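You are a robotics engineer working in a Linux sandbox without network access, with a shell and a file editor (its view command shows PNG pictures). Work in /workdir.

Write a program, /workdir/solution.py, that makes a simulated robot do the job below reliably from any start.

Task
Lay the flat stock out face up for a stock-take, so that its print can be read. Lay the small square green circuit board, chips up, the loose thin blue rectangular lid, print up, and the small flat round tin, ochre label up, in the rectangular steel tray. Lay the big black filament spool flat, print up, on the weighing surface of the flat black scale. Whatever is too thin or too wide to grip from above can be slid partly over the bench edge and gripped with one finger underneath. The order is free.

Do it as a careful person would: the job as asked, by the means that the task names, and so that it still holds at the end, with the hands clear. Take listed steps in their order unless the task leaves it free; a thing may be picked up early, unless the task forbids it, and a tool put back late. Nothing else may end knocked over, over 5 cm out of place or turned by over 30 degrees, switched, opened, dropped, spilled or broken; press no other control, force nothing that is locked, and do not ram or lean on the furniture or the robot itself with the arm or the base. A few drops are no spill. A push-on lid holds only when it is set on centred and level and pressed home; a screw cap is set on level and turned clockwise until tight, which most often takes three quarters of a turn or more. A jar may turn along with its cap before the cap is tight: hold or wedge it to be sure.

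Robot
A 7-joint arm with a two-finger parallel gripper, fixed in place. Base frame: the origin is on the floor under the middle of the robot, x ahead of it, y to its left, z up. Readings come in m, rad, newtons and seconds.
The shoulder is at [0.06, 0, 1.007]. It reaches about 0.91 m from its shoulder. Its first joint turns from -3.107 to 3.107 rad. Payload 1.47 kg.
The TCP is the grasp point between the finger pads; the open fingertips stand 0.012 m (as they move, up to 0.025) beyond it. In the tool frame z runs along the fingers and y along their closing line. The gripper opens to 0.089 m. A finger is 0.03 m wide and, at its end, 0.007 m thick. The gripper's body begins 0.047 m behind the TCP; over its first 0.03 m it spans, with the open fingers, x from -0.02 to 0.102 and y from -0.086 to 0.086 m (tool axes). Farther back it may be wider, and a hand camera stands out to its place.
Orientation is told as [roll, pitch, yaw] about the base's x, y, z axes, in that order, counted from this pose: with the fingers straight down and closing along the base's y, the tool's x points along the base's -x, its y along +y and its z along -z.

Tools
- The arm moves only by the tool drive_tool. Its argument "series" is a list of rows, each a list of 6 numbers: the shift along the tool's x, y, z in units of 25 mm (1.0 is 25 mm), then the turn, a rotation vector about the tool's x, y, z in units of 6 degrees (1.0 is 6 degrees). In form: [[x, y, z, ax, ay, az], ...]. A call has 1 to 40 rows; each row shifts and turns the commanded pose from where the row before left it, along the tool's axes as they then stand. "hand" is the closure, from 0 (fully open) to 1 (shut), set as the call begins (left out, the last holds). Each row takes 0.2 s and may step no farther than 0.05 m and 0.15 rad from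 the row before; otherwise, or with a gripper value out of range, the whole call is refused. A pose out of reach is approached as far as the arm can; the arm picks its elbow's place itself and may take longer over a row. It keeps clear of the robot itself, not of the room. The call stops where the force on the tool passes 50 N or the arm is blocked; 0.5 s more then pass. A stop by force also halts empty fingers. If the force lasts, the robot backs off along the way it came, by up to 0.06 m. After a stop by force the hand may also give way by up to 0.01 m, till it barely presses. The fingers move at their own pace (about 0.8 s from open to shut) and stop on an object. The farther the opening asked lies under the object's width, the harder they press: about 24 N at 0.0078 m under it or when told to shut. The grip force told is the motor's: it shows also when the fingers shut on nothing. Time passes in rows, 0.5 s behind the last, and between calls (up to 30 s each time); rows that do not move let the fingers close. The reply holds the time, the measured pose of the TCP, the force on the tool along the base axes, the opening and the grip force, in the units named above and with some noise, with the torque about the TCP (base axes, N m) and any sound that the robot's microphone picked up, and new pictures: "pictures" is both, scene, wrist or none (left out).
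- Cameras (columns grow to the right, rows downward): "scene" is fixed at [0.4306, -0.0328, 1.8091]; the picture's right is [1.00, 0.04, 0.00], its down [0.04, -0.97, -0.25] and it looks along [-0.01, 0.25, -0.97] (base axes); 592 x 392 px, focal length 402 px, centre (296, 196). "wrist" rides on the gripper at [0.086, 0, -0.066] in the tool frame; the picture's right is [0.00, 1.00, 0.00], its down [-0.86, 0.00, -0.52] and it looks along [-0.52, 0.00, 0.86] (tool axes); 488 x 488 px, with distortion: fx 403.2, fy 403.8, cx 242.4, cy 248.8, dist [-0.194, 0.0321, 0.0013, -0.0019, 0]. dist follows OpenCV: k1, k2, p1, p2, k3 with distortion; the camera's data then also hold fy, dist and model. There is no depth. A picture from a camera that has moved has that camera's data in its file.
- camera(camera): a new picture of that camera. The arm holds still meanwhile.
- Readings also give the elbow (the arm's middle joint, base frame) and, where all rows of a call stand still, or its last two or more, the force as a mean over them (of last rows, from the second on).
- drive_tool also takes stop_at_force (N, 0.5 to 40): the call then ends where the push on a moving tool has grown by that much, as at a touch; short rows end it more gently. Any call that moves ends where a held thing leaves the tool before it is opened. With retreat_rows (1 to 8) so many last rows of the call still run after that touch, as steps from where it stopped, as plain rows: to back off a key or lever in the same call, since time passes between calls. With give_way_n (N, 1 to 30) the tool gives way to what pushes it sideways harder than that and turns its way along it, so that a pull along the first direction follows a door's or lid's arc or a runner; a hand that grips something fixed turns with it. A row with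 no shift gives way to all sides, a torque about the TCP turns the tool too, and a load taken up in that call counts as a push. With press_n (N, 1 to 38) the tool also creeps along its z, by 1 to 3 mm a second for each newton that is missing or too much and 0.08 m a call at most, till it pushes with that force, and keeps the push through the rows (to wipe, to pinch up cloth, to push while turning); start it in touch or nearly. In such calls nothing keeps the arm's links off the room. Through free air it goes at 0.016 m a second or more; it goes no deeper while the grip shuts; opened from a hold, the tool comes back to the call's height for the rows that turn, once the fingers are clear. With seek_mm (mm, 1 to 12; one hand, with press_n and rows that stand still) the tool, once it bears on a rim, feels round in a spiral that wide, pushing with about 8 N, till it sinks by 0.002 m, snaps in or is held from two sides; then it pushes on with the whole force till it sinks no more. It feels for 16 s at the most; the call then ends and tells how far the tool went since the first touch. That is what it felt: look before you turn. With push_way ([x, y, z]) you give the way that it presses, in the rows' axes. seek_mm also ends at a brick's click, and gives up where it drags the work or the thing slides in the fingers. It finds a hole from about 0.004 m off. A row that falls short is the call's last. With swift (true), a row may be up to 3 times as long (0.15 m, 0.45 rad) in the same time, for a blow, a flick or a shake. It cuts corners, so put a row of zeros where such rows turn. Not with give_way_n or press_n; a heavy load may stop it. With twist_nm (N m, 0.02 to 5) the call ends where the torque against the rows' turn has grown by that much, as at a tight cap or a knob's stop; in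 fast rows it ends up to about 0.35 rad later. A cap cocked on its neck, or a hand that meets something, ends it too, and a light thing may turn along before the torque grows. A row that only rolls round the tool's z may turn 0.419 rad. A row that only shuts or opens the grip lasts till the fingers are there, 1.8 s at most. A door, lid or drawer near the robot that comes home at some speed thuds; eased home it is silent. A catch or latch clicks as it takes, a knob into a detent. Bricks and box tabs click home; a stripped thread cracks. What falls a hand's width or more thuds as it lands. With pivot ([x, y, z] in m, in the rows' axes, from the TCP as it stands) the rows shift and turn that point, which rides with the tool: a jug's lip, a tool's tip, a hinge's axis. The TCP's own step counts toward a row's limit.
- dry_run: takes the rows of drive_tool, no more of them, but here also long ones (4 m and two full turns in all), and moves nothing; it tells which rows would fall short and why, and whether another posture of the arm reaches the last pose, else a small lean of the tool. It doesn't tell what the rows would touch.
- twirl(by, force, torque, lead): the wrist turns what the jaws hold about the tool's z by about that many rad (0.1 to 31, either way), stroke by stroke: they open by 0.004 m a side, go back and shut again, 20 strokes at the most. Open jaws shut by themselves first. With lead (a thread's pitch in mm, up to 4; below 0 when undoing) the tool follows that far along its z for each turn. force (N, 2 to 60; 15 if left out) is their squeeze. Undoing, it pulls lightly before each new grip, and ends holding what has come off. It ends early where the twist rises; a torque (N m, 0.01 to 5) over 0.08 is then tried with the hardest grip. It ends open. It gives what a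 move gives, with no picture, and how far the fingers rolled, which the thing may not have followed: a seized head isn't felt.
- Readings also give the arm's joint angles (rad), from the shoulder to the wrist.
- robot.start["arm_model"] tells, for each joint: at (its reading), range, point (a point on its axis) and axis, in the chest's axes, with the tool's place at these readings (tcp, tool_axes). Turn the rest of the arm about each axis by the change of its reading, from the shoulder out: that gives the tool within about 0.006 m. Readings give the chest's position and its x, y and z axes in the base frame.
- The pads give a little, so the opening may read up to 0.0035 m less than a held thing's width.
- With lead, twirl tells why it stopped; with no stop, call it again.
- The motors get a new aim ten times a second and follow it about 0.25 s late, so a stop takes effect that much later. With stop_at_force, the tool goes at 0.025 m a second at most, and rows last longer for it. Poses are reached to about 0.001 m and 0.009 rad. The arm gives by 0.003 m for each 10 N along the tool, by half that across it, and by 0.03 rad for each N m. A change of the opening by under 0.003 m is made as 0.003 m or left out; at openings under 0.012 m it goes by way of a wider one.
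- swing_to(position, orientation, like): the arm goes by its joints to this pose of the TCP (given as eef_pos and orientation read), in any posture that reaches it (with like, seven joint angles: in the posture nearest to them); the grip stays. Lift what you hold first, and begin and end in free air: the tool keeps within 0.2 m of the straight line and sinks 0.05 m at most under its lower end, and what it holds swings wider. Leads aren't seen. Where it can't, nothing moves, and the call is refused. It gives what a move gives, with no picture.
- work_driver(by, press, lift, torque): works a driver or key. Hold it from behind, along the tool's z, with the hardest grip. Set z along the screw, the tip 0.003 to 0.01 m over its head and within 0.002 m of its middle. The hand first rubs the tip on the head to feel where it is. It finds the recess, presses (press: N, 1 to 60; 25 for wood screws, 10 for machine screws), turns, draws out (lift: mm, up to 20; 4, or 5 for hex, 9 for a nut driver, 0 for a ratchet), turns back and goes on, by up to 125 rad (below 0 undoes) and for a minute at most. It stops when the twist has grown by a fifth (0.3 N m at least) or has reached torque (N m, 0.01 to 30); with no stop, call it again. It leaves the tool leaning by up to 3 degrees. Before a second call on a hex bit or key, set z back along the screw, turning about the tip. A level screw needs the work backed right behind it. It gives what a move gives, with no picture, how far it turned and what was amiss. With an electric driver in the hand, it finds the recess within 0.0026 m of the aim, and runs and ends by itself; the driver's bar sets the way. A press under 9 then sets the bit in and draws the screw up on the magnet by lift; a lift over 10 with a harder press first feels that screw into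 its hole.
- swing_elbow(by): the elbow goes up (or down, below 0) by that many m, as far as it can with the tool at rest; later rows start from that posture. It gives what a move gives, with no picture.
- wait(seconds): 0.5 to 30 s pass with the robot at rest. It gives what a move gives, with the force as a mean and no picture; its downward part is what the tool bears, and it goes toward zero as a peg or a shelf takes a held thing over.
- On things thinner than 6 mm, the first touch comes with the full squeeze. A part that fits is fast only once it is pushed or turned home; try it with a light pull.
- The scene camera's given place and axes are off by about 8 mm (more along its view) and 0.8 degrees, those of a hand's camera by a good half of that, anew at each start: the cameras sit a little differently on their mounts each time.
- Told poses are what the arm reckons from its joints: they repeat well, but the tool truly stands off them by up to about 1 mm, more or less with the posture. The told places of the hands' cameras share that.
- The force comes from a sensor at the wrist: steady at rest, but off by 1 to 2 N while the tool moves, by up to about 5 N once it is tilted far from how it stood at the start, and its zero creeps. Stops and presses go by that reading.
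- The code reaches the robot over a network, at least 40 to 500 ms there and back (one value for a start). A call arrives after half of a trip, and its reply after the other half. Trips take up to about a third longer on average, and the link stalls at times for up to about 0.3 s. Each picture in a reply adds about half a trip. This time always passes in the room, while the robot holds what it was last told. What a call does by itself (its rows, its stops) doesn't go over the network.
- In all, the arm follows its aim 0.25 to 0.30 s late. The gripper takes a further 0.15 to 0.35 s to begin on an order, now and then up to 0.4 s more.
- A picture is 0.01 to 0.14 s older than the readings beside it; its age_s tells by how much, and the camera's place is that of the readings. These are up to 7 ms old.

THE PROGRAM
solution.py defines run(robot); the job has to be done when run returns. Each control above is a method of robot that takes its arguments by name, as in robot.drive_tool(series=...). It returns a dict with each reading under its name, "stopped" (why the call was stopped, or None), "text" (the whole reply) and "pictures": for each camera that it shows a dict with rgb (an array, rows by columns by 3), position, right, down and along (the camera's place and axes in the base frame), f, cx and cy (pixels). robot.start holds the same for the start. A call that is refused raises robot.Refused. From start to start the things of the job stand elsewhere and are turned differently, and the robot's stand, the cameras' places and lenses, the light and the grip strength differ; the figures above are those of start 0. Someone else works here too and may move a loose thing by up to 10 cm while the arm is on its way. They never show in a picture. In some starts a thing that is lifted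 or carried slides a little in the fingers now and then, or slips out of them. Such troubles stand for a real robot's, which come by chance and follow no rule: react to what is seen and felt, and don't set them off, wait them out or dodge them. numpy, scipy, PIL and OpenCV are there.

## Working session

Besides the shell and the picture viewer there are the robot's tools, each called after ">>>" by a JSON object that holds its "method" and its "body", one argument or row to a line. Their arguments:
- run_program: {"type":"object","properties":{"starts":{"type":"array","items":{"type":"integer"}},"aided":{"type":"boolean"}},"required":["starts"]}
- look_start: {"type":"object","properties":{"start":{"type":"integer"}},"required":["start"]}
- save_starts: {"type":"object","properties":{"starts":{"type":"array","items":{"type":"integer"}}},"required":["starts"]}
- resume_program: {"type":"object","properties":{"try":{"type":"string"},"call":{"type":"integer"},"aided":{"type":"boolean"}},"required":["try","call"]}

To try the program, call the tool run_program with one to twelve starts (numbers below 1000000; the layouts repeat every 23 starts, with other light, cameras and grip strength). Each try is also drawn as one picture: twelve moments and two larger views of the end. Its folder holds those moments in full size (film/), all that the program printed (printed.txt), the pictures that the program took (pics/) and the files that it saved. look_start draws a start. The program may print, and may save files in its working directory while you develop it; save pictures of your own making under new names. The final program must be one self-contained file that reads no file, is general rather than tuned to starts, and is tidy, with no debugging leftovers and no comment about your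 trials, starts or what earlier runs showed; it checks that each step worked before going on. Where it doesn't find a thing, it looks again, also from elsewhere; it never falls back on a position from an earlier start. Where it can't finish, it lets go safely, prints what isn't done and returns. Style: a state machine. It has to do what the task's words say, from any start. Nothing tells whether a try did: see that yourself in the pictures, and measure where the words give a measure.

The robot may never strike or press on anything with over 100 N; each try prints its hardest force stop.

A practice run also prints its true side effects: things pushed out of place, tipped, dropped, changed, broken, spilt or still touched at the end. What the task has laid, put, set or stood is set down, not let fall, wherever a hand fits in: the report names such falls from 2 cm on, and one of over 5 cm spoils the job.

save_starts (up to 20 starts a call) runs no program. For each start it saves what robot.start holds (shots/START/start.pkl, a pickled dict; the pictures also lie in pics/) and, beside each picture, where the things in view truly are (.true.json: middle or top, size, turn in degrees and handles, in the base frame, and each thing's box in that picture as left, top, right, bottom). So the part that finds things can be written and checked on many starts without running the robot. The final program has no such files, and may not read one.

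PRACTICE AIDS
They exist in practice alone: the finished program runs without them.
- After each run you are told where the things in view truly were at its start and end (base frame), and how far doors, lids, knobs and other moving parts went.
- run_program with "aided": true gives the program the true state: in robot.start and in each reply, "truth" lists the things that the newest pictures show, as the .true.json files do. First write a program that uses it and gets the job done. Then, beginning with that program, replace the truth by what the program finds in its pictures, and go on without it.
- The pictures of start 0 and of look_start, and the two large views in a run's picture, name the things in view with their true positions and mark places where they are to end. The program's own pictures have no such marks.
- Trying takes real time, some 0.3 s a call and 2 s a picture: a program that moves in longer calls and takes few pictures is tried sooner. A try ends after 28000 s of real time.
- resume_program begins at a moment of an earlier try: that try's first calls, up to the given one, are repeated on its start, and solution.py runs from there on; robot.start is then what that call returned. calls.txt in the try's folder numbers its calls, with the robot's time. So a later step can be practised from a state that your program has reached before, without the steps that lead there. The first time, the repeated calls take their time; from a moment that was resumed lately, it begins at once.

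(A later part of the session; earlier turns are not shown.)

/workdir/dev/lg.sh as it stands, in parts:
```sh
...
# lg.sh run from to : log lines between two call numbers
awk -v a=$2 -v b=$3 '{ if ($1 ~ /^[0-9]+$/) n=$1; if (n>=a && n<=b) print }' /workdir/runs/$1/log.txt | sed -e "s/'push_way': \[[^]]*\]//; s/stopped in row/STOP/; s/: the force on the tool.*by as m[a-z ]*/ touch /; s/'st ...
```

>>> {"method": "run_program", "body": {
  "starts": [100,101,102,103,104,105,106,107,108,109,110,111],
  "aided": false
}}

```text
start 100: the program ran to its end; ended at 288 s after 134 calls; force stops 0; side effects: none; picture: runs/032_start100/film.png
truly, at the start (base frame, m): power board middle [0.706, 0.181, 0.765], turned -66.0 degrees; steel charging tray middle [0.784, -0.019, 0.767], turned 77.0 degrees; screw box lid middle [0.551, 0.142, 0.761], turned -45.0 degrees; flux tin middle [0.62, 0.144, 0.767], turned -16.0 degrees; black filament spool middle [0.397, 0.31, 0.79], turned -152.0 degrees; kitchen scale pan top [0.271, 0.533, 0.778], turned -45.0 degrees; white propeller middle [0.739, 0.244, 0.769], turned -45.0 degrees
truly, at the end (base frame, m): power board middle [0.794, -0.065, 0.769], turned -103.0 degrees; steel charging tray middle [0.784, -0.019, 0.767], turned 77.0 degrees; screw box lid middle [0.823, 0.021, 0.765], turned -103.0 degrees; flux tin middle [0.768, 0.03, 0.771], turned -74.0 degrees; black filament spool middle [0.27, 0.537, 0.808], turned -151.0 degrees; kitchen scale pan top [0.271, 0.533, 0.778], turned -45.0 degrees; flux remover button middle [0.325, 0.686, 0.893], slid to -0.0 (shut 0.0, open 0.003); kitchen scale tare button middle [0.236, 0.42, 0.779], slid to -0.0 (shut 0.0, open 0.002); kitchen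 scale middle [0.258, 0.52, 0.769], turned -45.0 degrees; flux remover can middle [0.325, 0.686, 0.822], turned -45.0 degrees; sponge middle [0.509, 0.552, 0.776]
truly, parts that move: flux remover button slides from 0 (shut) to 3 (open) mm: -0 at the start, -0 to -0 on the way, -0 at the end; thrust stand arm key slides from 0 (shut) to 2 (open) mm: -0 at the start, -0 to -0 on the way, -0 at the end; thrust stand throttle dial turns from 0 (shut) to 180 (open) degrees: 0 at the start, 0 to 0 on the way, 0 at the end; checker load key slides from 0 (shut) to 2 (open) mm: -0 at the start, -0 to -0 on the way, -0 at the end; kitchen scale tare button slides from 0 (shut) to 2 (open) mm: -0 at the start, -0 to -0 on the way, -0 at the end; tape drawer slides from 0 (shut) to 320 (open) mm: 0 at the start, 0 to 0 on the way, 0 at the end; radio throttle stick turns from -25 (shut) to 25 (open) degrees: -25 at the start, -25 to -25 on the way, -25 at the end; tool drawer slides from 0 (shut) to 320 (open) mm: 0 at the start, 0 to 0 on the way, 0 at the end
done: the spool face up in its place, the scale
done: the lid face up in its place, the tray
done: the board face up in its place, the tray
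done: the tin face up in its place, the tray

start 101: the program ran to its end; ended at 265 s after 148 calls; force stops 0; side effects: none; picture: runs/032_start101/film.png
truly, at the start (base frame, m): power board middle [0.748, -0.027, 0.765], turned 165.0 degrees; steel charging tray middle [0.797, -0.249, 0.767], turned -138.0 degrees; screw box lid middle [0.516, 0.036, 0.761], turned -45.0 degrees; flux tin middle [0.53, -0.046, 0.767], turned -159.0 degrees; black filament spool middle [0.403, 0.242, 0.79], turned 118.0 degrees; kitchen scale pan top [0.235, 0.426, 0.778], turned -45.0 degrees; white propeller middle [0.704, 0.138, 0.769], turned -45.0 degrees
truly, at the end (base frame, m): power board middle [0.836, -0.234, 0.769], turned 71.0 degrees; steel charging tray middle [0.797, -0.249, 0.767], turned -138.0 degrees; screw box lid middle [0.781, -0.305, 0.765], turned -139.0 degrees; flux tin middle [0.748, -0.257, 0.771], turned 174.0 degrees; black filament spool middle [0.237, 0.431, 0.808], turned 117.0 degrees; kitchen scale pan top [0.235, 0.426, 0.778], turned -45.0 degrees; flux remover button middle [0.29, 0.58, 0.893], slid to -0.0 (shut 0.0, open 0.003); kitchen scale tare button middle [0.201, 0.314, 0.779], slid to -0.0 (shut 0.0, open 0.002); kitchen scale middle [0.223, 0.414, 0.769], turned -45.0 degrees; flux remover can middle [0.29, 0.58, 0.822], turned -45.0 degrees; sponge middle [0.474, 0.446, 0.776]
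truly, parts that move: flux remover button slides from 0 (shut) to 3 (open) mm: -0 at the start, -0 to -0 on the way, -0 at the end; thrust stand arm key slides from 0 (shut) to 2 (open) mm: -0 at the start, -0 to -0 on the way, -0 at the end; thrust stand throttle dial turns from 0 (shut) to 180 (open) degrees: 0 at the start, 0 to 0 on the way, 0 at the end; checker load key slides from 0 (shut) to 2 (open) mm: -0 at the start, -0 to -0 on the way, -0 at the end; kitchen scale tare button slides from 0 (shut) to 2 (open) mm: -0 at the start, -0 to -0 on the way, -0 at the end; radio throttle stick turns from -25 (shut) to 25 (open) degrees: -25 at the start, -25 to -25 on the way, -25 at the end; radio power key slides from 0 (shut) to 2 (open) mm: -0 at the start, -0 to -0 on the way, -0 at the end; radio roll stick turns from -25 (shut) to 25 (open) degrees: -0 at the start, -0 to -0 on the way, -0 at the end
tin, grip: it has moved
done: the spool face up in its place, the scale
done: the lid face up in its place, the tray
done: the board face up in its place, the tray
done: the tin face up in its place, the tray

start 102: the program ran to its end; ended at 312 s after 139 calls; force stops 0; side effects: none; picture: runs/032_start102/film.png
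truly, at the start (base frame, m): power board middle [0.655, 0.151, 0.765], turned -103.0 degrees; steel charging tray middle [0.827, -0.161, 0.767], turned 127.0 degrees; screw box lid middle [0.516, 0.106, 0.761], turned -45.0 degrees; flux tin middle [0.686, 0.398, 0.767], turned -29.0 degrees; black filament spool middle [0.387, 0.273, 0.79], turned 159.0 degrees; kitchen scale pan top [0.235, 0.497, 0.778], turned -45.0 degrees; sponge middle [0.474, 0.516, 0.776]; flux remover button middle [0.29, 0.651, 0.893], slid to -0.0 (shut 0.0, open 0.003); kitchen scale middle [0.223, 0.484, 0.769], turned -45.0 degrees; paint brush middle [0.604, 0.379, 0.768], turned -45.0 degrees; wire offcut middle [0.53, 0.551, 0.761], turned -25.0 degrees; flux remover can middle [0.29, 0.651, 0.822], turned -45.0 degrees; wire offcut middle [0.556, 0.541, 0.761], turned 85.0 degrees; wire offcut middle [0.446, 0.643, 0.761], turned 30.0 degrees
truly, at the end (base frame, m): power board middle [0.822, -0.171, 0.769], turned -98.0 degrees; steel charging tray middle [0.828, -0.161, 0.767], turned 127.0 degrees; screw box lid middle [0.876, -0.204, 0.765], turned -128.0 degrees; flux tin middle [0.799, -0.114, 0.771], turned -113.0 degrees; black filament spool middle [0.238, 0.5, 0.808], turned 156.0 degrees; kitchen scale pan top [0.235, 0.497, 0.778], turned -45.0 degrees; flux remover button middle [0.29, 0.651, 0.893], slid to -0.0 (shut 0.0, open 0.003); kitchen scale tare button middle [0.201, 0.385, 0.779], slid to -0.0 (shut 0.0, open 0.002); kitchen scale middle [0.223, 0.484, 0.769], turned -45.0 degrees; flux remover can middle [0.29, 0.651, 0.822], turned -45.0 degrees; sponge middle [0.474, 0.516, 0.776]
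truly, parts that move: flux remover button slides from 0 (shut) to 3 (open) mm: -0 at the start, -0 to -0 on the way, -0 at the end; thrust stand arm key slides from 0 (shut) to 2 (open) mm: -0 at the start, -0 to -0 on the way, -0 at the end; thrust stand throttle dial turns from 0 (shut) to 180 (open) degrees: 0 at the start, 0 to 0 on the way, 0 at the end; checker load key slides from 0 (shut) to 2 (open) mm: -0 at the start, -0 to -0 on the way, -0 at the end; kitchen scale tare button slides from 0 (shut) to 2 (open) mm: -0 at the start, -0 to -0 on the way, -0 at the end; radio throttle stick turns from -25 (shut) to 25 (open) degrees: -25 at the start, -25 to -25 on the way, -25 at the end; radio power key slides from 0 (shut) to 2 (open) mm: -0 at the start, -0 to -0 on the way, -0 at the end; radio roll stick turns from -25 (shut) to 25 (open) degrees: -0 at the start, -0 to -0 on the way, -0 at the end
done: the spool face up in its place, the scale
done: the lid face up in its place, the tray
done: the board face up in its place, the tray
done: the tin face up in its place, the tray

start 103: the program ran to its end; ended at 389 s after 186 calls; force stops 0; side effects: none; picture: runs/032_start103/film.png
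truly, at the start (base frame, m): power board middle [0.554, 0.268, 0.765], turned -55.0 degrees; steel charging tray middle [0.751, -0.124, 0.767], turned 35.0 degrees; screw box lid middle [0.481, 0.142, 0.761], turned -45.0 degrees; flux tin middle [0.559, 0.145, 0.767], turned 52.0 degrees; black filament spool middle [0.353, 0.358, 0.79], turned -68.0 degrees; kitchen scale pan top [0.2, 0.533, 0.778], turned -45.0 degrees; kitchen scale tare button middle [0.165, 0.42, 0.779], slid to -0.0 (shut 0.0, open 0.002); kitchen scale middle [0.187, 0.52, 0.769], turned -45.0 degrees; sponge middle [0.438, 0.552, 0.776]
truly, at the end (base frame, m): power board middle [0.708, -0.147, 0.769], turned -85.0 degrees; steel charging tray middle [0.751, -0.124, 0.767], turned 35.0 degrees; screw box lid middle [0.809, -0.098, 0.765], turned -70.0 degrees; flux tin middle [0.765, -0.12, 0.771], turned 49.0 degrees; black filament spool middle [0.203, 0.536, 0.808], turned -68.0 degrees; kitchen scale pan top [0.2, 0.533, 0.778], turned -45.0 degrees; flux remover button middle [0.254, 0.686, 0.893], slid to -0.0 (shut 0.0, open 0.003); kitchen scale tare button middle [0.165, 0.42, 0.779], slid to -0.0 (shut 0.0, open 0.002); kitchen scale middle [0.187, 0.52, 0.769], turned -45.0 degrees; flux remover can middle [0.254, 0.686, 0.822], turned -45.0 degrees; sponge middle [0.438, 0.552, 0.776]
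truly, parts that move: kitchen scale tare button slides from 0 (shut) to 2 (open) mm: -0 at the start, -0 to -0 on the way, -0 at the end; flux remover button slides from 0 (shut) to 3 (open) mm: -0 at the start, -0 to -0 on the way, -0 at the end; thrust stand throttle dial turns from 0 (shut) to 180 (open) degrees: 0 at the start, 0 to 0 on the way, 0 at the end; checker load key slides from 0 (shut) to 2 (open) mm: -0 at the start, -0 to -0 on the way, -0 at the end; thrust stand arm key slides from 0 (shut) to 2 (open) mm: -0 at the start, -0 to -0 on the way, -0 at the end; radio throttle stick turns from -25 (shut) to 25 (open) degrees: -25 at the start, -25 to -25 on the way, -25 at the end; radio power key slides from 0 (shut) to 2 (open) mm: -0 at the start, -0 to -0 on the way, -0 at the end; radio roll stick turns from -25 (shut) to 25 (open) degrees: -0 at the start, -0 to -0 on the way, -0 at the end
spool, grip: stopped in row 5: the held thing left the tool; the commanded pose is now the measured one
board, carry: stopped in row 15: the held thing left the tool; the commanded pose is now the measured one
done: the spool face up in its place, the scale
done: the lid face up in its place, the tray
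done: the board face up in its place, the tray
done: the tin face up in its place, the tray

start 104: the program ran to its end; ended at 263 s after 133 calls; force stops 0; side effects: none; picture: runs/032_start104/film.png
truly, at the start (base frame, m): power board middle [0.752, 0.261, 0.765], turned 175.0 degrees; steel charging tray middle [0.769, -0.061, 0.767], turned 174.0 degrees; screw box lid middle [0.516, 0.106, 0.761], turned -45.0 degrees; flux tin middle [0.553, 0.197, 0.767], turned -165.0 degrees; black filament spool middle [0.412, 0.302, 0.79], turned 26.0 degrees; kitchen scale pan top [0.235, 0.497, 0.778], turned -45.0 degrees; white propeller middle [0.703, 0.209, 0.769], turned -45.0 degrees; paint brush middle [0.604, 0.379, 0.768], turned -45.0 degrees
truly, at the end (base frame, m): power board middle [0.777, -0.051, 0.769], turned 174.0 degrees; steel charging tray middle [0.769, -0.061, 0.767], turned 174.0 degrees; screw box lid middle [0.835, -0.053, 0.765], turned -96.0 degrees; flux tin middle [0.709, -0.045, 0.771], turned 145.0 degrees; black filament spool middle [0.237, 0.501, 0.808], turned 27.0 degrees; kitchen scale pan top [0.235, 0.497, 0.778], turned -45.0 degrees; flux remover button middle [0.29, 0.651, 0.893], slid to -0.0 (shut 0.0, open 0.003); kitchen scale tare button middle [0.201, 0.385, 0.779], slid to -0.0 (shut 0.0, open 0.002); kitchen scale middle [0.223, 0.484, 0.769], turned -45.0 degrees; flux remover can middle [0.29, 0.651, 0.822], turned -45.0 degrees; sponge middle [0.474, 0.516, 0.776]
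truly, parts that move: flux remover button slides from 0 (shut) to 3 (open) mm: -0 at the start, -0 to -0 on the way, -0 at the end; checker load key slides from 0 (shut) to 2 (open) mm: -0 at the start, -0 to -0 on the way, -0 at the end; kitchen scale tare button slides from 0 (shut) to 2 (open) mm: -0 at the start, -0 to -0 on the way, -0 at the end; thrust stand arm key slides from 0 (shut) to 2 (open) mm: -0 at the start, -0 to -0 on the way, -0 at the end; thrust stand throttle dial turns from 0 (shut) to 180 (open) degrees: 0 at the start, 0 to 0 on the way, 0 at the end; radio throttle stick turns from -25 (shut) to 25 (open) degrees: -25 at the start, -25 to -25 on the way, -25 at the end; radio power key slides from 0 (shut) to 2 (open) mm: -0 at the start, -0 to -0 on the way, -0 at the end; radio roll stick turns from -25 (shut) to 25 (open) degrees: -0 at the start, -0 to -0 on the way, -0 at the end
done: the spool face up in its place, the scale
done: the lid face up in its place, the tray
done: the board face up in its place, the tray
done: the tin face up in its place, the tray

start 105: the program ran to its end; ended at 421 s after 227 calls; force stops 0; side effects: none; picture: runs/032_start105/film.png
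truly, at the start (base frame, m): power board middle [0.817, 0.072, 0.765], turned 140.0 degrees; steel charging tray middle [0.866, -0.067, 0.767], turned -143.0 degrees; screw box lid middle [0.587, 0.106, 0.761], turned -45.0 degrees; flux tin middle [0.698, 0.19, 0.767], turned -60.0 degrees; black filament spool middle [0.444, 0.314, 0.79], turned -125.0 degrees; kitchen scale pan top [0.306, 0.497, 0.778], turned -45.0 degrees; kitchen scale tare button middle [0.271, 0.385, 0.779], slid to -0.0 (shut 0.0, open 0.002); kitchen scale middle [0.293, 0.484, 0.769], turned -45.0 degrees; sponge middle [0.544, 0.516, 0.776]; paint brush middle [0.675, 0.379, 0.768], turned -45.0 degrees; flux remover button middle [0.36, 0.651, 0.893], slid to -0.0 (shut 0.0, open 0.003); wire offcut middle [0.626, 0.541, 0.761], turned 85.0 degrees; flux remover can middle [0.36, 0.651, 0.822], turned -45.0 degrees; white propeller middle [0.774, 0.209, 0.769], turned -45.0 degrees
truly, at the end (base frame, m): power board middle [0.869, -0.06, 0.769], turned -173.0 degrees; steel charging tray middle [0.867, -0.067, 0.767], turned -143.0 degrees; screw box lid middle [0.923, -0.043, 0.765], turned -82.0 degrees; flux tin middle [0.812, -0.095, 0.771], turned -80.0 degrees; black filament spool middle [0.309, 0.502, 0.808], turned -125.0 degrees; kitchen scale pan top [0.306, 0.497, 0.778], turned -45.0 degrees; flux remover button middle [0.36, 0.651, 0.893], slid to -0.0 (shut 0.0, open 0.003); kitchen scale tare button middle [0.271, 0.385, 0.779], slid to -0.0 (shut 0.0, open 0.002); kitchen scale middle [0.293, 0.484, 0.769], turned -45.0 degrees; flux remover can middle [0.36, 0.651, 0.822], turned -45.0 degrees; sponge middle [0.544, 0.516, 0.776]
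truly, parts that move: kitchen scale tare button slides from 0 (shut) to 2 (open) mm: -0 at the start, -0 to -0 on the way, -0 at the end; flux remover button slides from 0 (shut) to 3 (open) mm: -0 at the start, -0 to -0 on the way, -0 at the end; thrust stand arm key slides from 0 (shut) to 2 (open) mm: -0 at the start, -0 to -0 on the way, -0 at the end; thrust stand throttle dial turns from 0 (shut) to 180 (open) degrees: 0 at the start, 0 to 0 on the way, 0 at the end; checker load key slides from 0 (shut) to 2 (open) mm: -0 at the start, -0 to -0 on the way, -0 at the end; radio throttle stick turns from -25 (shut) to 25 (open) degrees: -25 at the start, -25 to -25 on the way, -25 at the end; radio power key slides from 0 (shut) to 2 (open) mm: -0 at the start, -0 to -0 on the way, -0 at the end; radio arm key slides from 0 (shut) to 2 (open) mm: -0 at the start, -0 to -0 on the way, -0 at the end
lid, carry: stopped in row 21: the held thing left the tool; the commanded pose is now the measured one
lid, carry: stopped in row 15: the held thing left the tool; the commanded pose is now the measured one
done: the spool face up in its place, the scale
done: the lid face up in its place, the tray
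done: the board face up in its place, the tray
done: the tin face up in its place, the tray

start 106: the program ran to its end; ended at 274 s after 161 calls; force stops 0; side effects: none; picture: runs/032_start106/film.png
truly, at the start (base frame, m): power board middle [0.782, 0.276, 0.765], turned -5.0 degrees; steel charging tray middle [0.756, -0.081, 0.767], turned 106.0 degrees; screw box lid middle [0.516, 0.106, 0.761], turned -45.0 degrees; flux tin middle [0.612, 0.152, 0.767], turned -14.0 degrees; black filament spool middle [0.41, 0.334, 0.79], turned 54.0 degrees; kitchen scale pan top [0.235, 0.497, 0.778], turned -45.0 degrees; kitchen scale tare button middle [0.201, 0.385, 0.779], slid to -0.0 (shut 0.0, open 0.002); kitchen scale middle [0.223, 0.484, 0.769], turned -45.0 degrees; flux remover button middle [0.29, 0.651, 0.893], slid to -0.0 (shut 0.0, open 0.003); flux remover can middle [0.29, 0.651, 0.822], turned -45.0 degrees; sponge middle [0.474, 0.516, 0.776]
truly, at the end (base frame, m): power board middle [0.76, -0.041, 0.769], turned -103.0 degrees; steel charging tray middle [0.756, -0.081, 0.767], turned 106.0 degrees; screw box lid middle [0.8, -0.12, 0.765], turned -74.0 degrees; flux tin middle [0.749, -0.125, 0.771], turned -32.0 degrees; black filament spool middle [0.239, 0.501, 0.808], turned 55.0 degrees; kitchen scale pan top [0.235, 0.497, 0.778], turned -45.0 degrees; flux remover button middle [0.29, 0.651, 0.893], slid to -0.0 (shut 0.0, open 0.003); kitchen scale tare button middle [0.201, 0.385, 0.779], slid to -0.0 (shut 0.0, open 0.002); kitchen scale middle [0.223, 0.484, 0.769], turned -45.0 degrees; flux remover can middle [0.29, 0.651, 0.822], turned -45.0 degrees; sponge middle [0.474, 0.516,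 0.776]
truly, parts that move: kitchen scale tare button slides from 0 (shut) to 2 (open) mm: -0 at the start, -0 to -0 on the way, -0 at the end; flux remover button slides from 0 (shut) to 3 (open) mm: -0 at the start, -0 to -0 on the way, -0 at the end; thrust stand arm key slides from 0 (shut) to 2 (open) mm: -0 at the start, -0 to -0 on the way, -0 at the end; thrust stand throttle dial turns from 0 (shut) to 180 (open) degrees: 0 at the start, 0 to 0 on the way, 0 at the end; checker load key slides from 0 (shut) to 2 (open) mm: -0 at the start, -0 to -0 on the way, -0 at the end; radio throttle stick turns from -25 (shut) to 25 (open) degrees: -25 at the start, -25 to -25 on the way, -25 at the end; radio arm key slides from 0 (shut) to 2 (open) mm: -0 at the start, -0 to -0 on the way, -0 at the end; tool drawer slides from 0 (shut) to 320 (open) mm: 0 at the start, 0 to 0 on the way, 0 at the end
tin, grip: stopped in row 4: the held thing left the tool; the commanded pose is now the measured one
done: the spool face up in its place, the scale
done: the lid face up in its place, the tray
done: the board face up in its place, the tray
done: the tin face up in its place, the tray

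start 107: the program ran to its end; ended at 263 s after 145 calls; force stops 0; side effects: none; picture: runs/032_start107/film.png
truly, at the start (base frame, m): power board middle [0.768, -0.049, 0.765], turned -23.0 degrees; steel charging tray middle [0.622, -0.07, 0.767], turned -45.0 degrees; screw box lid middle [0.481, 0.071, 0.761], turned -45.0 degrees; flux tin middle [0.617, 0.108, 0.767], turned -46.0 degrees; black filament spool middle [0.415, 0.258, 0.79], turned -135.0 degrees; kitchen scale pan top [0.2, 0.462, 0.778], turned -45.0 degrees
truly, at the end (base frame, m): power board middle [0.616, -0.078, 0.769], turned 0.0 degrees; steel charging tray middle [0.622, -0.07, 0.767], turned -45.0 degrees; screw box lid middle [0.67, -0.101, 0.765], turned -105.0 degrees; flux tin middle [0.587, -0.022, 0.771], turned -136.0 degrees; black filament spool middle [0.2, 0.464, 0.808], turned -134.0 degrees; kitchen scale pan top [0.2, 0.462, 0.778], turned -45.0 degrees; flux remover button middle [0.254, 0.615, 0.893], slid to -0.0 (shut 0.0, open 0.003); kitchen scale tare button middle [0.165, 0.349, 0.779], slid to -0.0 (shut 0.0, open 0.002); kitchen scale middle [0.187, 0.449, 0.769], turned -45.0 degrees; flux remover can middle [0.254, 0.615, 0.822], turned -45.0 degrees; sponge middle [0.438, 0.481, 0.776]
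truly, parts that move: flux remover button slides from 0 (shut) to 3 (open) mm: -0 at the start, -0 to -0 on the way, -0 at the end; thrust stand throttle dial turns from 0 (shut) to 180 (open) degrees: 0 at the start, 0 to 0 on the way, 0 at the end; thrust stand arm key slides from 0 (shut) to 2 (open) mm: -0 at the start, -0 to -0 on the way, -0 at the end; checker load key slides from 0 (shut) to 2 (open) mm: -0 at the start, -0 to -0 on the way, -0 at the end; kitchen scale tare button slides from 0 (shut) to 2 (open) mm: -0 at the start, -0 to -0 on the way, -0 at the end; tape drawer slides from 0 (shut) to 320 (open) mm: 0 at the start, 0 to 0 on the way, 0 at the end; thrust stand guard turns from 0 (shut) to 95 (open) degrees: -0 at the start, -0 to -0 on the way, -0 at the end; spares drawer slides from 0 (shut) to 320 (open) mm: 0 at the start, 0 to 0 on the way, 0 at the end
spool, grip: it has moved
done: the spool face up in its place, the scale
done: the lid face up in its place, the tray
done: the board face up in its place, the tray
done: the tin face up in its place, the tray

start 108: the program ran to its end; ended at 318 s after 151 calls; force stops 0; side effects: none; picture: runs/032_start108/film.png
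truly, at the start (base frame, m): power board middle [0.689, 0.314, 0.765], turned -88.0 degrees; steel charging tray middle [0.614, 0.018, 0.767], turned 162.0 degrees; screw box lid middle [0.375, 0.177, 0.761], turned -45.0 degrees; flux tin middle [0.529, 0.205, 0.767], turned -99.0 degrees; black filament spool middle [0.262, 0.376, 0.79], turned -74.0 degrees; kitchen scale pan top [0.094, 0.568, 0.778], turned -45.0 degrees
truly, at the end (base frame, m): power board middle [0.565, 0.04, 0.769], turned -93.0 degrees; steel charging tray middle [0.615, 0.018, 0.767], turned 162.0 degrees; screw box lid middle [0.674, 0.011, 0.765], turned -93.0 degrees; flux tin middle [0.624, 0.004, 0.771], turned 161.0 degrees; black filament spool middle [0.096, 0.57, 0.808], turned -75.0 degrees; kitchen scale pan top [0.094, 0.568, 0.778], turned -45.0 degrees; flux remover button middle [0.148, 0.721, 0.893], slid to -0.0 (shut 0.0, open 0.003); kitchen scale tare button middle [0.059, 0.455, 0.779], slid to -0.0 (shut 0.0, open 0.002); kitchen scale middle [0.081, 0.555, 0.769], turned -45.0 degrees; flux remover can middle [0.148, 0.721, 0.822], turned -45.0 degrees; sponge middle [0.332, 0.587, 0.776]
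truly, parts that move: flux remover button slides from 0 (shut) to 3 (open) mm: -0 at the start, -0 to -0 on the way, -0 at the end; kitchen scale tare button slides from 0 (shut) to 2 (open) mm: -0 at the start, -0 to -0 on the way, -0 at the end; checker load key slides from 0 (shut) to 2 (open) mm: -0 at the start, -0 to -0 on the way, -0 at the end; radio throttle stick turns from -25 (shut) to 25 (open) degrees: -25 at the start, -25 to -25 on the way, -25 at the end; radio arm key slides from 0 (shut) to 2 (open) mm: -0 at the start, -0 to -0 on the way, -0 at the end; radio power key slides from 0 (shut) to 2 (open) mm: -0 at the start, -0 to -0 on the way, -0 at the end; radio roll stick turns from -25 (shut) to 25 (open) degrees: -0 at the start, -0 to -0 on the way, -0 at the end; thrust stand throttle dial turns from 0 (shut) to 180 (open) degrees: 0 at the start, 0 to 0 on the way, 0 at the end
tin, grip: it has moved
done: the spool face up in its place, the scale
done: the lid face up in its place, the tray
done: the board face up in its place, the tray
done: the tin face up in its place, the tray

start 109: the program ran to its end; ended at 339 s after 168 calls; force stops 0; side effects: none; picture: runs/032_start109/film.png
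truly, at the start (base frame, m): power board middle [0.609, 0.384, 0.765], turned -76.0 degrees; steel charging tray middle [0.582, 0.056, 0.767], turned -83.0 degrees; screw box lid middle [0.304, 0.248, 0.761], turned -45.0 degrees; flux tin middle [0.354, 0.453, 0.767], turned -63.0 degrees; black filament spool middle [0.148, 0.47, 0.79], turned -42.0 degrees; kitchen scale pan top [0.023, 0.639, 0.778], turned -45.0 degrees; white propeller middle [0.491, 0.35, 0.769], turned -45.0 degrees; paint brush middle [0.392, 0.52, 0.768], turned -45.0 degrees; battery checker middle [0.647, 0.251, 0.774], turned -45.0 degrees; checker load key middle [0.666, 0.221, 0.783], slid to -0.0 (shut 0.0, open 0.002); thrust stand throttle dial middle [0.607, 0.55, 0.805], turned to 0.0 degrees (shut 0.0, open 180.0); thrust stand arm key middle [0.561, 0.587, 0.797], slid to -0.0 (shut 0.0, open 0.002); radio throttle stick middle [0.784, 0.191, 0.821], turned to -25.0 degrees (shut -25.0, open 25.0)
truly, at the end (base frame, m): power board middle [0.608, 0.016, 0.769], turned -173.0 degrees; steel charging tray middle [0.582, 0.056, 0.767], turned -83.0 degrees; screw box lid middle [0.602, 0.118, 0.765], turned -76.0 degrees; flux tin middle [0.553, 0.097, 0.771], turned -124.0 degrees; black filament spool middle [0.025, 0.642, 0.808], turned -42.0 degrees; kitchen scale pan top [0.023, 0.639, 0.778], turned -45.0 degrees; flux remover button middle [0.077, 0.792, 0.893], slid to -0.0 (shut 0.0, open 0.003); kitchen scale tare button middle [-0.012, 0.526, 0.779], slid to -0.0 (shut 0.0, open 0.002); kitchen scale middle [0.01, 0.626, 0.769], turned -45.0 degrees; flux remover can middle [0.077, 0.792, 0.822], turned -45.0 degrees; sponge middle [0.261, 0.658, 0.776]
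truly, parts that move: checker load key slides from 0 (shut) to 2 (open) mm: -0 at the start, -0 to -0 on the way, -0 at the end; thrust stand throttle dial turns from 0 (shut) to 180 (open) degrees: 0 at the start, 0 to 0 on the way, 0 at the end; thrust stand arm key slides from 0 (shut) to 2 (open) mm: -0 at the start, -0 to -0 on the way, -0 at the end; radio throttle stick turns from -25 (shut) to 25 (open) degrees: -25 at the start, -25 to -25 on the way, -25 at the end; flux remover button slides from 0 (shut) to 3 (open) mm: -0 at the start, -0 to -0 on the way, -0 at the end; kitchen scale tare button slides from 0 (shut) to 2 (open) mm: -0 at the start, -0 to -0 on the way, -0 at the end; radio arm key slides from 0 (shut) to 2 (open) mm: -0 at the start, -0 to -0 on the way, -0 at the end; radio power key slides from 0 (shut) to 2 (open) mm: -0 at the start, -0 to -0 on the way, -0 at the end
board, carry: stopped in row 26: the held thing left the tool; the commanded pose is now the measured one
done: the spool face up in its place, the scale
done: the lid face up in its place, the tray
done: the board face up in its place, the tray
done: the tin face up in its place, the tray

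start 110: the program ran to its end; ended at 669 s after 320 calls; force stops 0; side effects: none; picture: runs/032_start110/film.png
truly, at the start (base frame, m): power board middle [0.644, 0.067, 0.765], turned -59.0 degrees; steel charging tray middle [0.82, -0.146, 0.767], turned -22.0 degrees; screw box lid middle [0.516, 0.106, 0.761], turned -45.0 degrees; flux tin middle [0.415, 0.142, 0.767], turned 92.0 degrees; black filament spool middle [0.395, 0.349, 0.79], turned -37.0 degrees; kitchen scale pan top [0.235, 0.497, 0.778], turned -45.0 degrees; flux remover button middle [0.29, 0.651, 0.893], slid to -0.0 (shut 0.0, open 0.003); kitchen scale middle [0.223, 0.484, 0.769], turned -45.0 degrees; kitchen scale tare button middle [0.201, 0.385, 0.779], slid to -0.0 (shut 0.0, open 0.002); flux remover can middle [0.29, 0.651, 0.822], turned -45.0 degrees; sponge middle [0.474, 0.516, 0.776]; wire offcut middle [0.446, 0.643, 0.761], turned 30.0 degrees; soldering iron middle [0.49, 0.685, 0.796], turned -45.0 degrees; iron rest middle [0.493, 0.681, 0.782], turned -45.0 degrees
truly, at the end (base frame, m): power board middle [0.771, -0.12, 0.769], turned -97.0 degrees; steel charging tray middle [0.82, -0.146, 0.767], turned -22.0 degrees; screw box lid middle [0.832, -0.161, 0.765], turned -113.0 degrees; flux tin middle [0.88, -0.159, 0.771], turned 22.0 degrees; black filament spool middle [0.238, 0.5, 0.808], turned -38.0 degrees; kitchen scale pan top [0.235, 0.497, 0.778], turned -45.0 degrees; flux remover button middle [0.29, 0.651, 0.893], slid to -0.0 (shut 0.0, open 0.003); kitchen scale tare button middle [0.201, 0.385, 0.779], slid to -0.0 (shut 0.0, open 0.002); kitchen scale middle [0.223, 0.484, 0.769], turned -45.0 degrees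; flux remover can middle [0.29, 0.651, 0.822], turned -45.0 degrees; sponge middle [0.474, 0.516, 0.776]
truly, parts that move: flux remover button slides from 0 (shut) to 3 (open) mm: -0 at the start, -0 to -0 on the way, -0 at the end; kitchen scale tare button slides from 0 (shut) to 2 (open) mm: -0 at the start, -0 to -0 on the way, -0 at the end; thrust stand throttle dial turns from 0 (shut) to 180 (open) degrees: 0 at the start, 0 to 0 on the way, 0 at the end; thrust stand arm key slides from 0 (shut) to 2 (open) mm: -0 at the start, -0 to -0 on the way, -0 at the end; radio throttle stick turns from -25 (shut) to 25 (open) degrees: -25 at the start, -25 to -25 on the way, -25 at the end; radio roll stick turns from -25 (shut) to 25 (open) degrees: -0 at the start, -0 to -0 on the way, -0 at the end; checker load key slides from 0 (shut) to 2 (open) mm: -0 at the start, -0 to -0 on the way, -0 at the end; radio power key slides from 0 (shut) to 2 (open) mm: -0 at the start, -0 to -0 on the way, -0 at the end
lid, carry: stopped in row 8: the held thing left the tool; the commanded pose is now the measured one
lid, carry: stopped in row 22: the held thing left the tool; the commanded pose is now the measured one
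lid, carry: stopped in row 19: the held thing left the tool; the commanded pose is now the measured one
tin, grip: stopped in row 4: the held thing left the tool; the commanded pose is now the measured one
done: the spool face up in its place, the scale
done: the lid face up in its place, the tray
done: the board face up in its place, the tray
done: the tin face up in its place, the tray

start 111: the program ran to its end; ended at 459 s after 236 calls; force stops 0; side effects: none; picture: runs/032_start111/film.png
truly, at the start (base frame, m): power board middle [0.798, 0.245, 0.765], turned 134.0 degrees; steel charging tray middle [0.767, -0.164, 0.767], turned 115.0 degrees; screw box lid middle [0.481, 0.071, 0.761], turned -45.0 degrees; flux tin middle [0.579, 0.161, 0.767], turned -5.0 degrees; black filament spool middle [0.324, 0.246, 0.79], turned 66.0 degrees; kitchen scale pan top [0.2, 0.462, 0.778], turned -45.0 degrees; kitchen scale tare button middle [0.165, 0.349, 0.779], slid to -0.0 (shut 0.0, open 0.002); paint brush middle [0.569, 0.343, 0.768], turned -45.0 degrees; white propeller middle [0.668, 0.174, 0.769], turned -45.0 degrees; sponge middle [0.438, 0.481, 0.776]; kitchen scale middle [0.187, 0.449, 0.769], turned -45.0 degrees
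truly, at the end (base frame, m): power board middle [0.739, -0.126, 0.769], turned 70.0 degrees; steel charging tray middle [0.767, -0.164, 0.767], turned 115.0 degrees; screw box lid middle [0.794, -0.167, 0.765], turned -110.0 degrees; flux tin middle [0.76, -0.213, 0.771], turned -29.0 degrees; black filament spool middle [0.2, 0.466, 0.808], turned 62.0 degrees; kitchen scale pan top [0.2, 0.462, 0.778], turned -45.0 degrees; flux remover button middle [0.254, 0.615, 0.893], slid to -0.0 (shut 0.0, open 0.003); kitchen scale tare button middle [0.165, 0.349, 0.779], slid to -0.0 (shut 0.0, open 0.002); kitchen scale middle [0.187, 0.449, 0.769], turned -45.0 degrees; flux remover can middle [0.254, 0.615, 0.822], turned -45.0 degrees; sponge middle [0.438, 0.481, 0.776]
truly, parts that move: kitchen scale tare button slides from 0 (shut) to 2 (open) mm: -0 at the start, -0 to -0 on the way, -0 at the end; flux remover button slides from 0 (shut) to 3 (open) mm: -0 at the start, -0 to -0 on the way, -0 at the end; thrust stand throttle dial turns from 0 (shut) to 180 (open) degrees: 0 at the start, 0 to 0 on the way, 0 at the end; thrust stand arm key slides from 0 (shut) to 2 (open) mm: -0 at the start, -0 to -0 on the way, -0 at the end; checker load key slides from 0 (shut) to 2 (open) mm: -0 at the start, -0 to -0 on the way, -0 at the end; thrust stand guard turns from 0 (shut) to 95 (open) degrees: -0 at the start, -0 to -0 on the way, -0 at the end; radio throttle stick turns from -25 (shut) to 25 (open) degrees: -25 at the start, -25 to -25 on the way, -25 at the end; radio power key slides from 0 (shut) to 2 (open) mm: -0 at the start, -0 to -0 on the way, -0 at the end
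lid, carry: stopped in row 18: the held thing left the tool; the commanded pose is now the measured one
lid, slide_lid: it does not follow the fingers
lid, slide_lid: it does not follow the fingers
done: the spool face up in its place, the scale
done: the lid face up in its place, the tray
done: the board face up in its place, the tray
done: the tin face up in its place, the tray
```

```bash
cd /workdir; ls runs/032_start110 runs/032_start110/film | head -40; f(){ sed -e "s/'push_way': \[[^]]*\]//; s/stopped in row/STOP/; s/: the force on the tool.*by as m[a-z ]*/ touch /; s/'stop_at_force'/saf/; s/, /,/g" | grep -v "swing\|camera\|dry_run"| cut -c1-190; }; for r in 031_start42 031_start28; do echo $r; grep -B5 -A3 "== carry lid" runs/$r/log.txt | f; done
```

```text
runs/032_start110:
calls.txt
film
film.png
pics
printed.txt
solution.py

runs/032_start110/film:
00_0s.png
01_25s.png
02_65s.png
03_94s.png
04_123s.png
05_154s.png
06_226s.png
07_282s.png
08_354s.png
09_448s.png
10_563s.png
11_669s.png
031_start42
   find lid [-0.5,-2.3] z0.761 sc 0.93 seen 1.00 m 0.95
72 drive 4 {} t181 p[0.3786,-0.0291,0.761] w0.02 F[1.7,1.2,-0.2]  ([0.429,0.019,0.761],-45.0,0)
73 drive 9 {saf: 4} t184 p[0.4046,-0.0051,0.7625] w0.02 F[1.6,1.2,-0.3]  ([0.429,0.019,0.761],-45.0,0)
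74 drive 5 {'hand': 1.0} t186 p[0.4046,-0.0055,0.7625] w0.0011 F[1.8,1.0,-0.4]  ([0.429,0.018,0.763],-45.0,0)
== carry lid
75 drive 40 {} t191 p[0.4959,0.013,0.8354] w0.0 F[0.5,0.3,-0.4] STOP 19: the held thing left the tool; the command ([0.474,0.036,0.761],-41.0,0)
   SETBACK STOP 19: the held thing left the tool; the commanded pose is now the measured one
== recover lid
--
   find lid [-0.5,-2.2] z0.761 sc 0.93 seen 1.00 m 0.95
117 drive 5 {} t288 p[0.3939,-0.0448,0.7603] w0.02 F[1.5,1.3,-0.3]  ([0.443,0.005,0.761],-45.0,0)
118 drive 9 {saf: 4} t291 p[0.4186,-0.0186,0.7618] w0.02 F[1.4,1.3,-0.5]  ([0.443,0.005,0.761],-45.0,0)
119 drive 5 {'hand': 1.0} t294 p[0.4184,-0.0188,0.7618] w0.0011 F[1.4,1.2,-0.5]  ([0.443,0.004,0.762],-45.0,0)
== carry lid
120 drive 40 {} t303 p[0.7745,-0.1855,0.8346] w0.0011 F[0.3,0.7,-0.5]  ([0.794,-0.177,0.809],-64.0,50)
121 drive 2 {} t304 p[0.7986,-0.2027,0.8347] w0.0011 F[0.0,0.7,-0.4]  ([0.819,-0.195,0.809],-65.0,50)
== lay lid
031_start28
   find lid [-1.4,1.0] z0.761 sc 0.92 seen 1.00 m 0.95
72 drive 5 {} t166 p[0.4134,0.0054,0.7604] w0.02 F[0.0,0.7,0.2]  ([0.464,0.054,0.761],-45.0,0)
73 drive 9 {saf: 4} t168 p[0.4389,0.03,0.7613] w0.02 F[0.1,0.6,-0.1]  ([0.464,0.054,0.761],-45.0,0)
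74 drive 5 {'hand': 1.0} t171 p[0.4387,0.0299,0.7614] w0.0012 F[0.1,0.5,0.0]  ([0.464,0.054,0.761],-45.0,0)
== carry lid
75 drive 40 {} t175 p[0.5554,0.0308,0.8357] w0.0 F[0.2,0.4,-0.2] STOP 20: the held thing left the tool; the command ([0.529,0.054,0.761],-40.0,0)
   SETBACK STOP 20: the held thing left the tool; the commanded pose is now the measured one
== recover lid
--
   find lid [-1.4,0.5] z0.761 sc 0.92 seen 1.00 m 0.95
117 drive 5 {} t269 p[0.447,-0.0267,0.7612] w0.02 F[0.4,0.2,0.0]  ([0.497,0.022,0.761],-45.0,0)
118 drive 9 {saf: 4} t271 p[0.4717,-0.0025,0.7613] w0.02 F[0.0,0.4,0.0]  ([0.497,0.022,0.761],-45.0,0)
119 drive 5 {'hand': 1.0} t274 p[0.4717,-0.0022,0.7616] w0.0012 F[0.1,0.8,1.3]  ([0.497,0.022,0.761],-45.0,0)
== carry lid
120 drive 39 {} t282 p[0.8224,-0.1622,0.835] w0.0012 F[-0.1,0.2,-0.2]  ([0.846,-0.174,0.804],-116.0,50)
== lay lid
```

View /workdir/runs/032_start110/film.png

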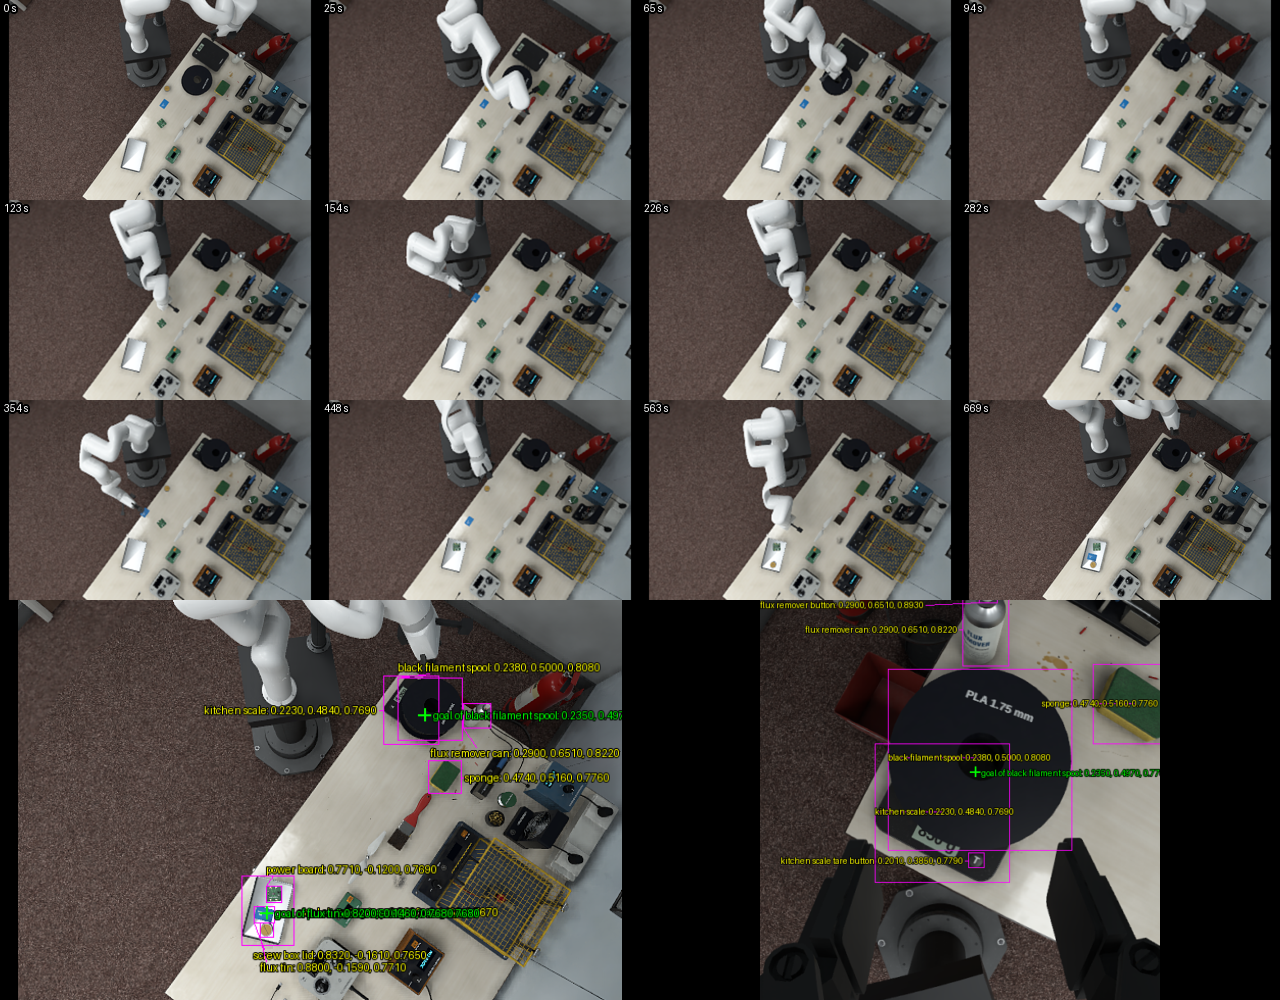

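```bash
cd /workdir; ls runs/032_start111/pics | grep png | tr '\n' ' ' | cut -c1-1500; echo; grep -h "left the tool" runs/0*/printed.txt | sed 's/: the held.*//' | sort | uniq -c | sort -k2,3 -k7n; ls -d runs/0* | wc -l
```

```text
000_scene.png 000_wrist.png 002_wrist.png 005_wrist.png 007_wrist.png 010_wrist.png 012_wrist.png 015_wrist.png 017_wrist.png 020_wrist.png 023_wrist.png 025_wrist.png 031_wrist.png 043_wrist.png 046_wrist.png 055_wrist.png 057_wrist.png 060_wrist.png 066_wrist.png 071_wrist.png 073_wrist.png 075_wrist.png 078_wrist.png 084_wrist.png 092_wrist.png 102_wrist.png 104_wrist.png 106_wrist.png 109_wrist.png 111_wrist.png 114_wrist.png 116_wrist.png 122_wrist.png 126_wrist.png 128_wrist.png 133_wrist.png 135_wrist.png 141_wrist.png 145_wrist.png 150_wrist.png 153_wrist.png 160_wrist.png 167_wrist.png 169_wrist.png 175_wrist.png 179_wrist.png 185_wrist.png 192_wrist.png 194_wrist.png 201_wrist.png 203_wrist.png 208_wrist.png 213_wrist.png 215_wrist.png 217_wrist.png 222_wrist.png 230_wrist.png 236_wrist.png 238_wrist.png 245_wrist.png 249_wrist.png 255_wrist.png 261_wrist.png 263_wrist.png 270_wrist.png 272_wrist.png 

      1 board, carry: stopped in row 15
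      1 board, carry: stopped in row 16
      1 board, carry: stopped in row 26
      1 lid, carry: stopped in row 8
      1 lid, carry: stopped in row 14
      1 lid, carry: stopped in row 15
      1 lid, carry: stopped in row 18
      2 lid, carry: stopped in row 19
      1 lid, carry: stopped in row 20
      1 lid, carry: stopped in row 21
      1 lid, carry: stopped in row 22
      1 shut t 10.1 p [0.3703, 0.3376, 0.8443] o [0.005, 0.0, -0.789] F [-0.1, 0.1, -0.1] M [-0.01, -0.01, 0.0] w 0.0 17.5 q [0.84, 0.138, -0.01, 2.258, 0.002, 0.74, -1.525] stop stopped in row 1
      1 spool, grip: stopped in row 5
      1 tin, carry: stopped in row 1
      1 tin, carry: stopped in row 6
      2 tin, carry: stopped in row 7
      2 tin, grip: stopped in row 4
      1 tin, grip: stopped in row 5
73
```

```bash
cd /workdir; python - <<'EOF'
import cv2,numpy as np
ims=[cv2.resize(cv2.imread(f'runs/032_start111/pics/{n}_wrist.png'),(320,320)) for n in '116 122 126 128 133 135 141 145 150 153 160 167'.split()]
cv2.imwrite('dev/m1.png',np.vstack([np.hstack(ims[i:i+4]) for i in (0,4,8)]))
EOF
```

```text
(no output)
```

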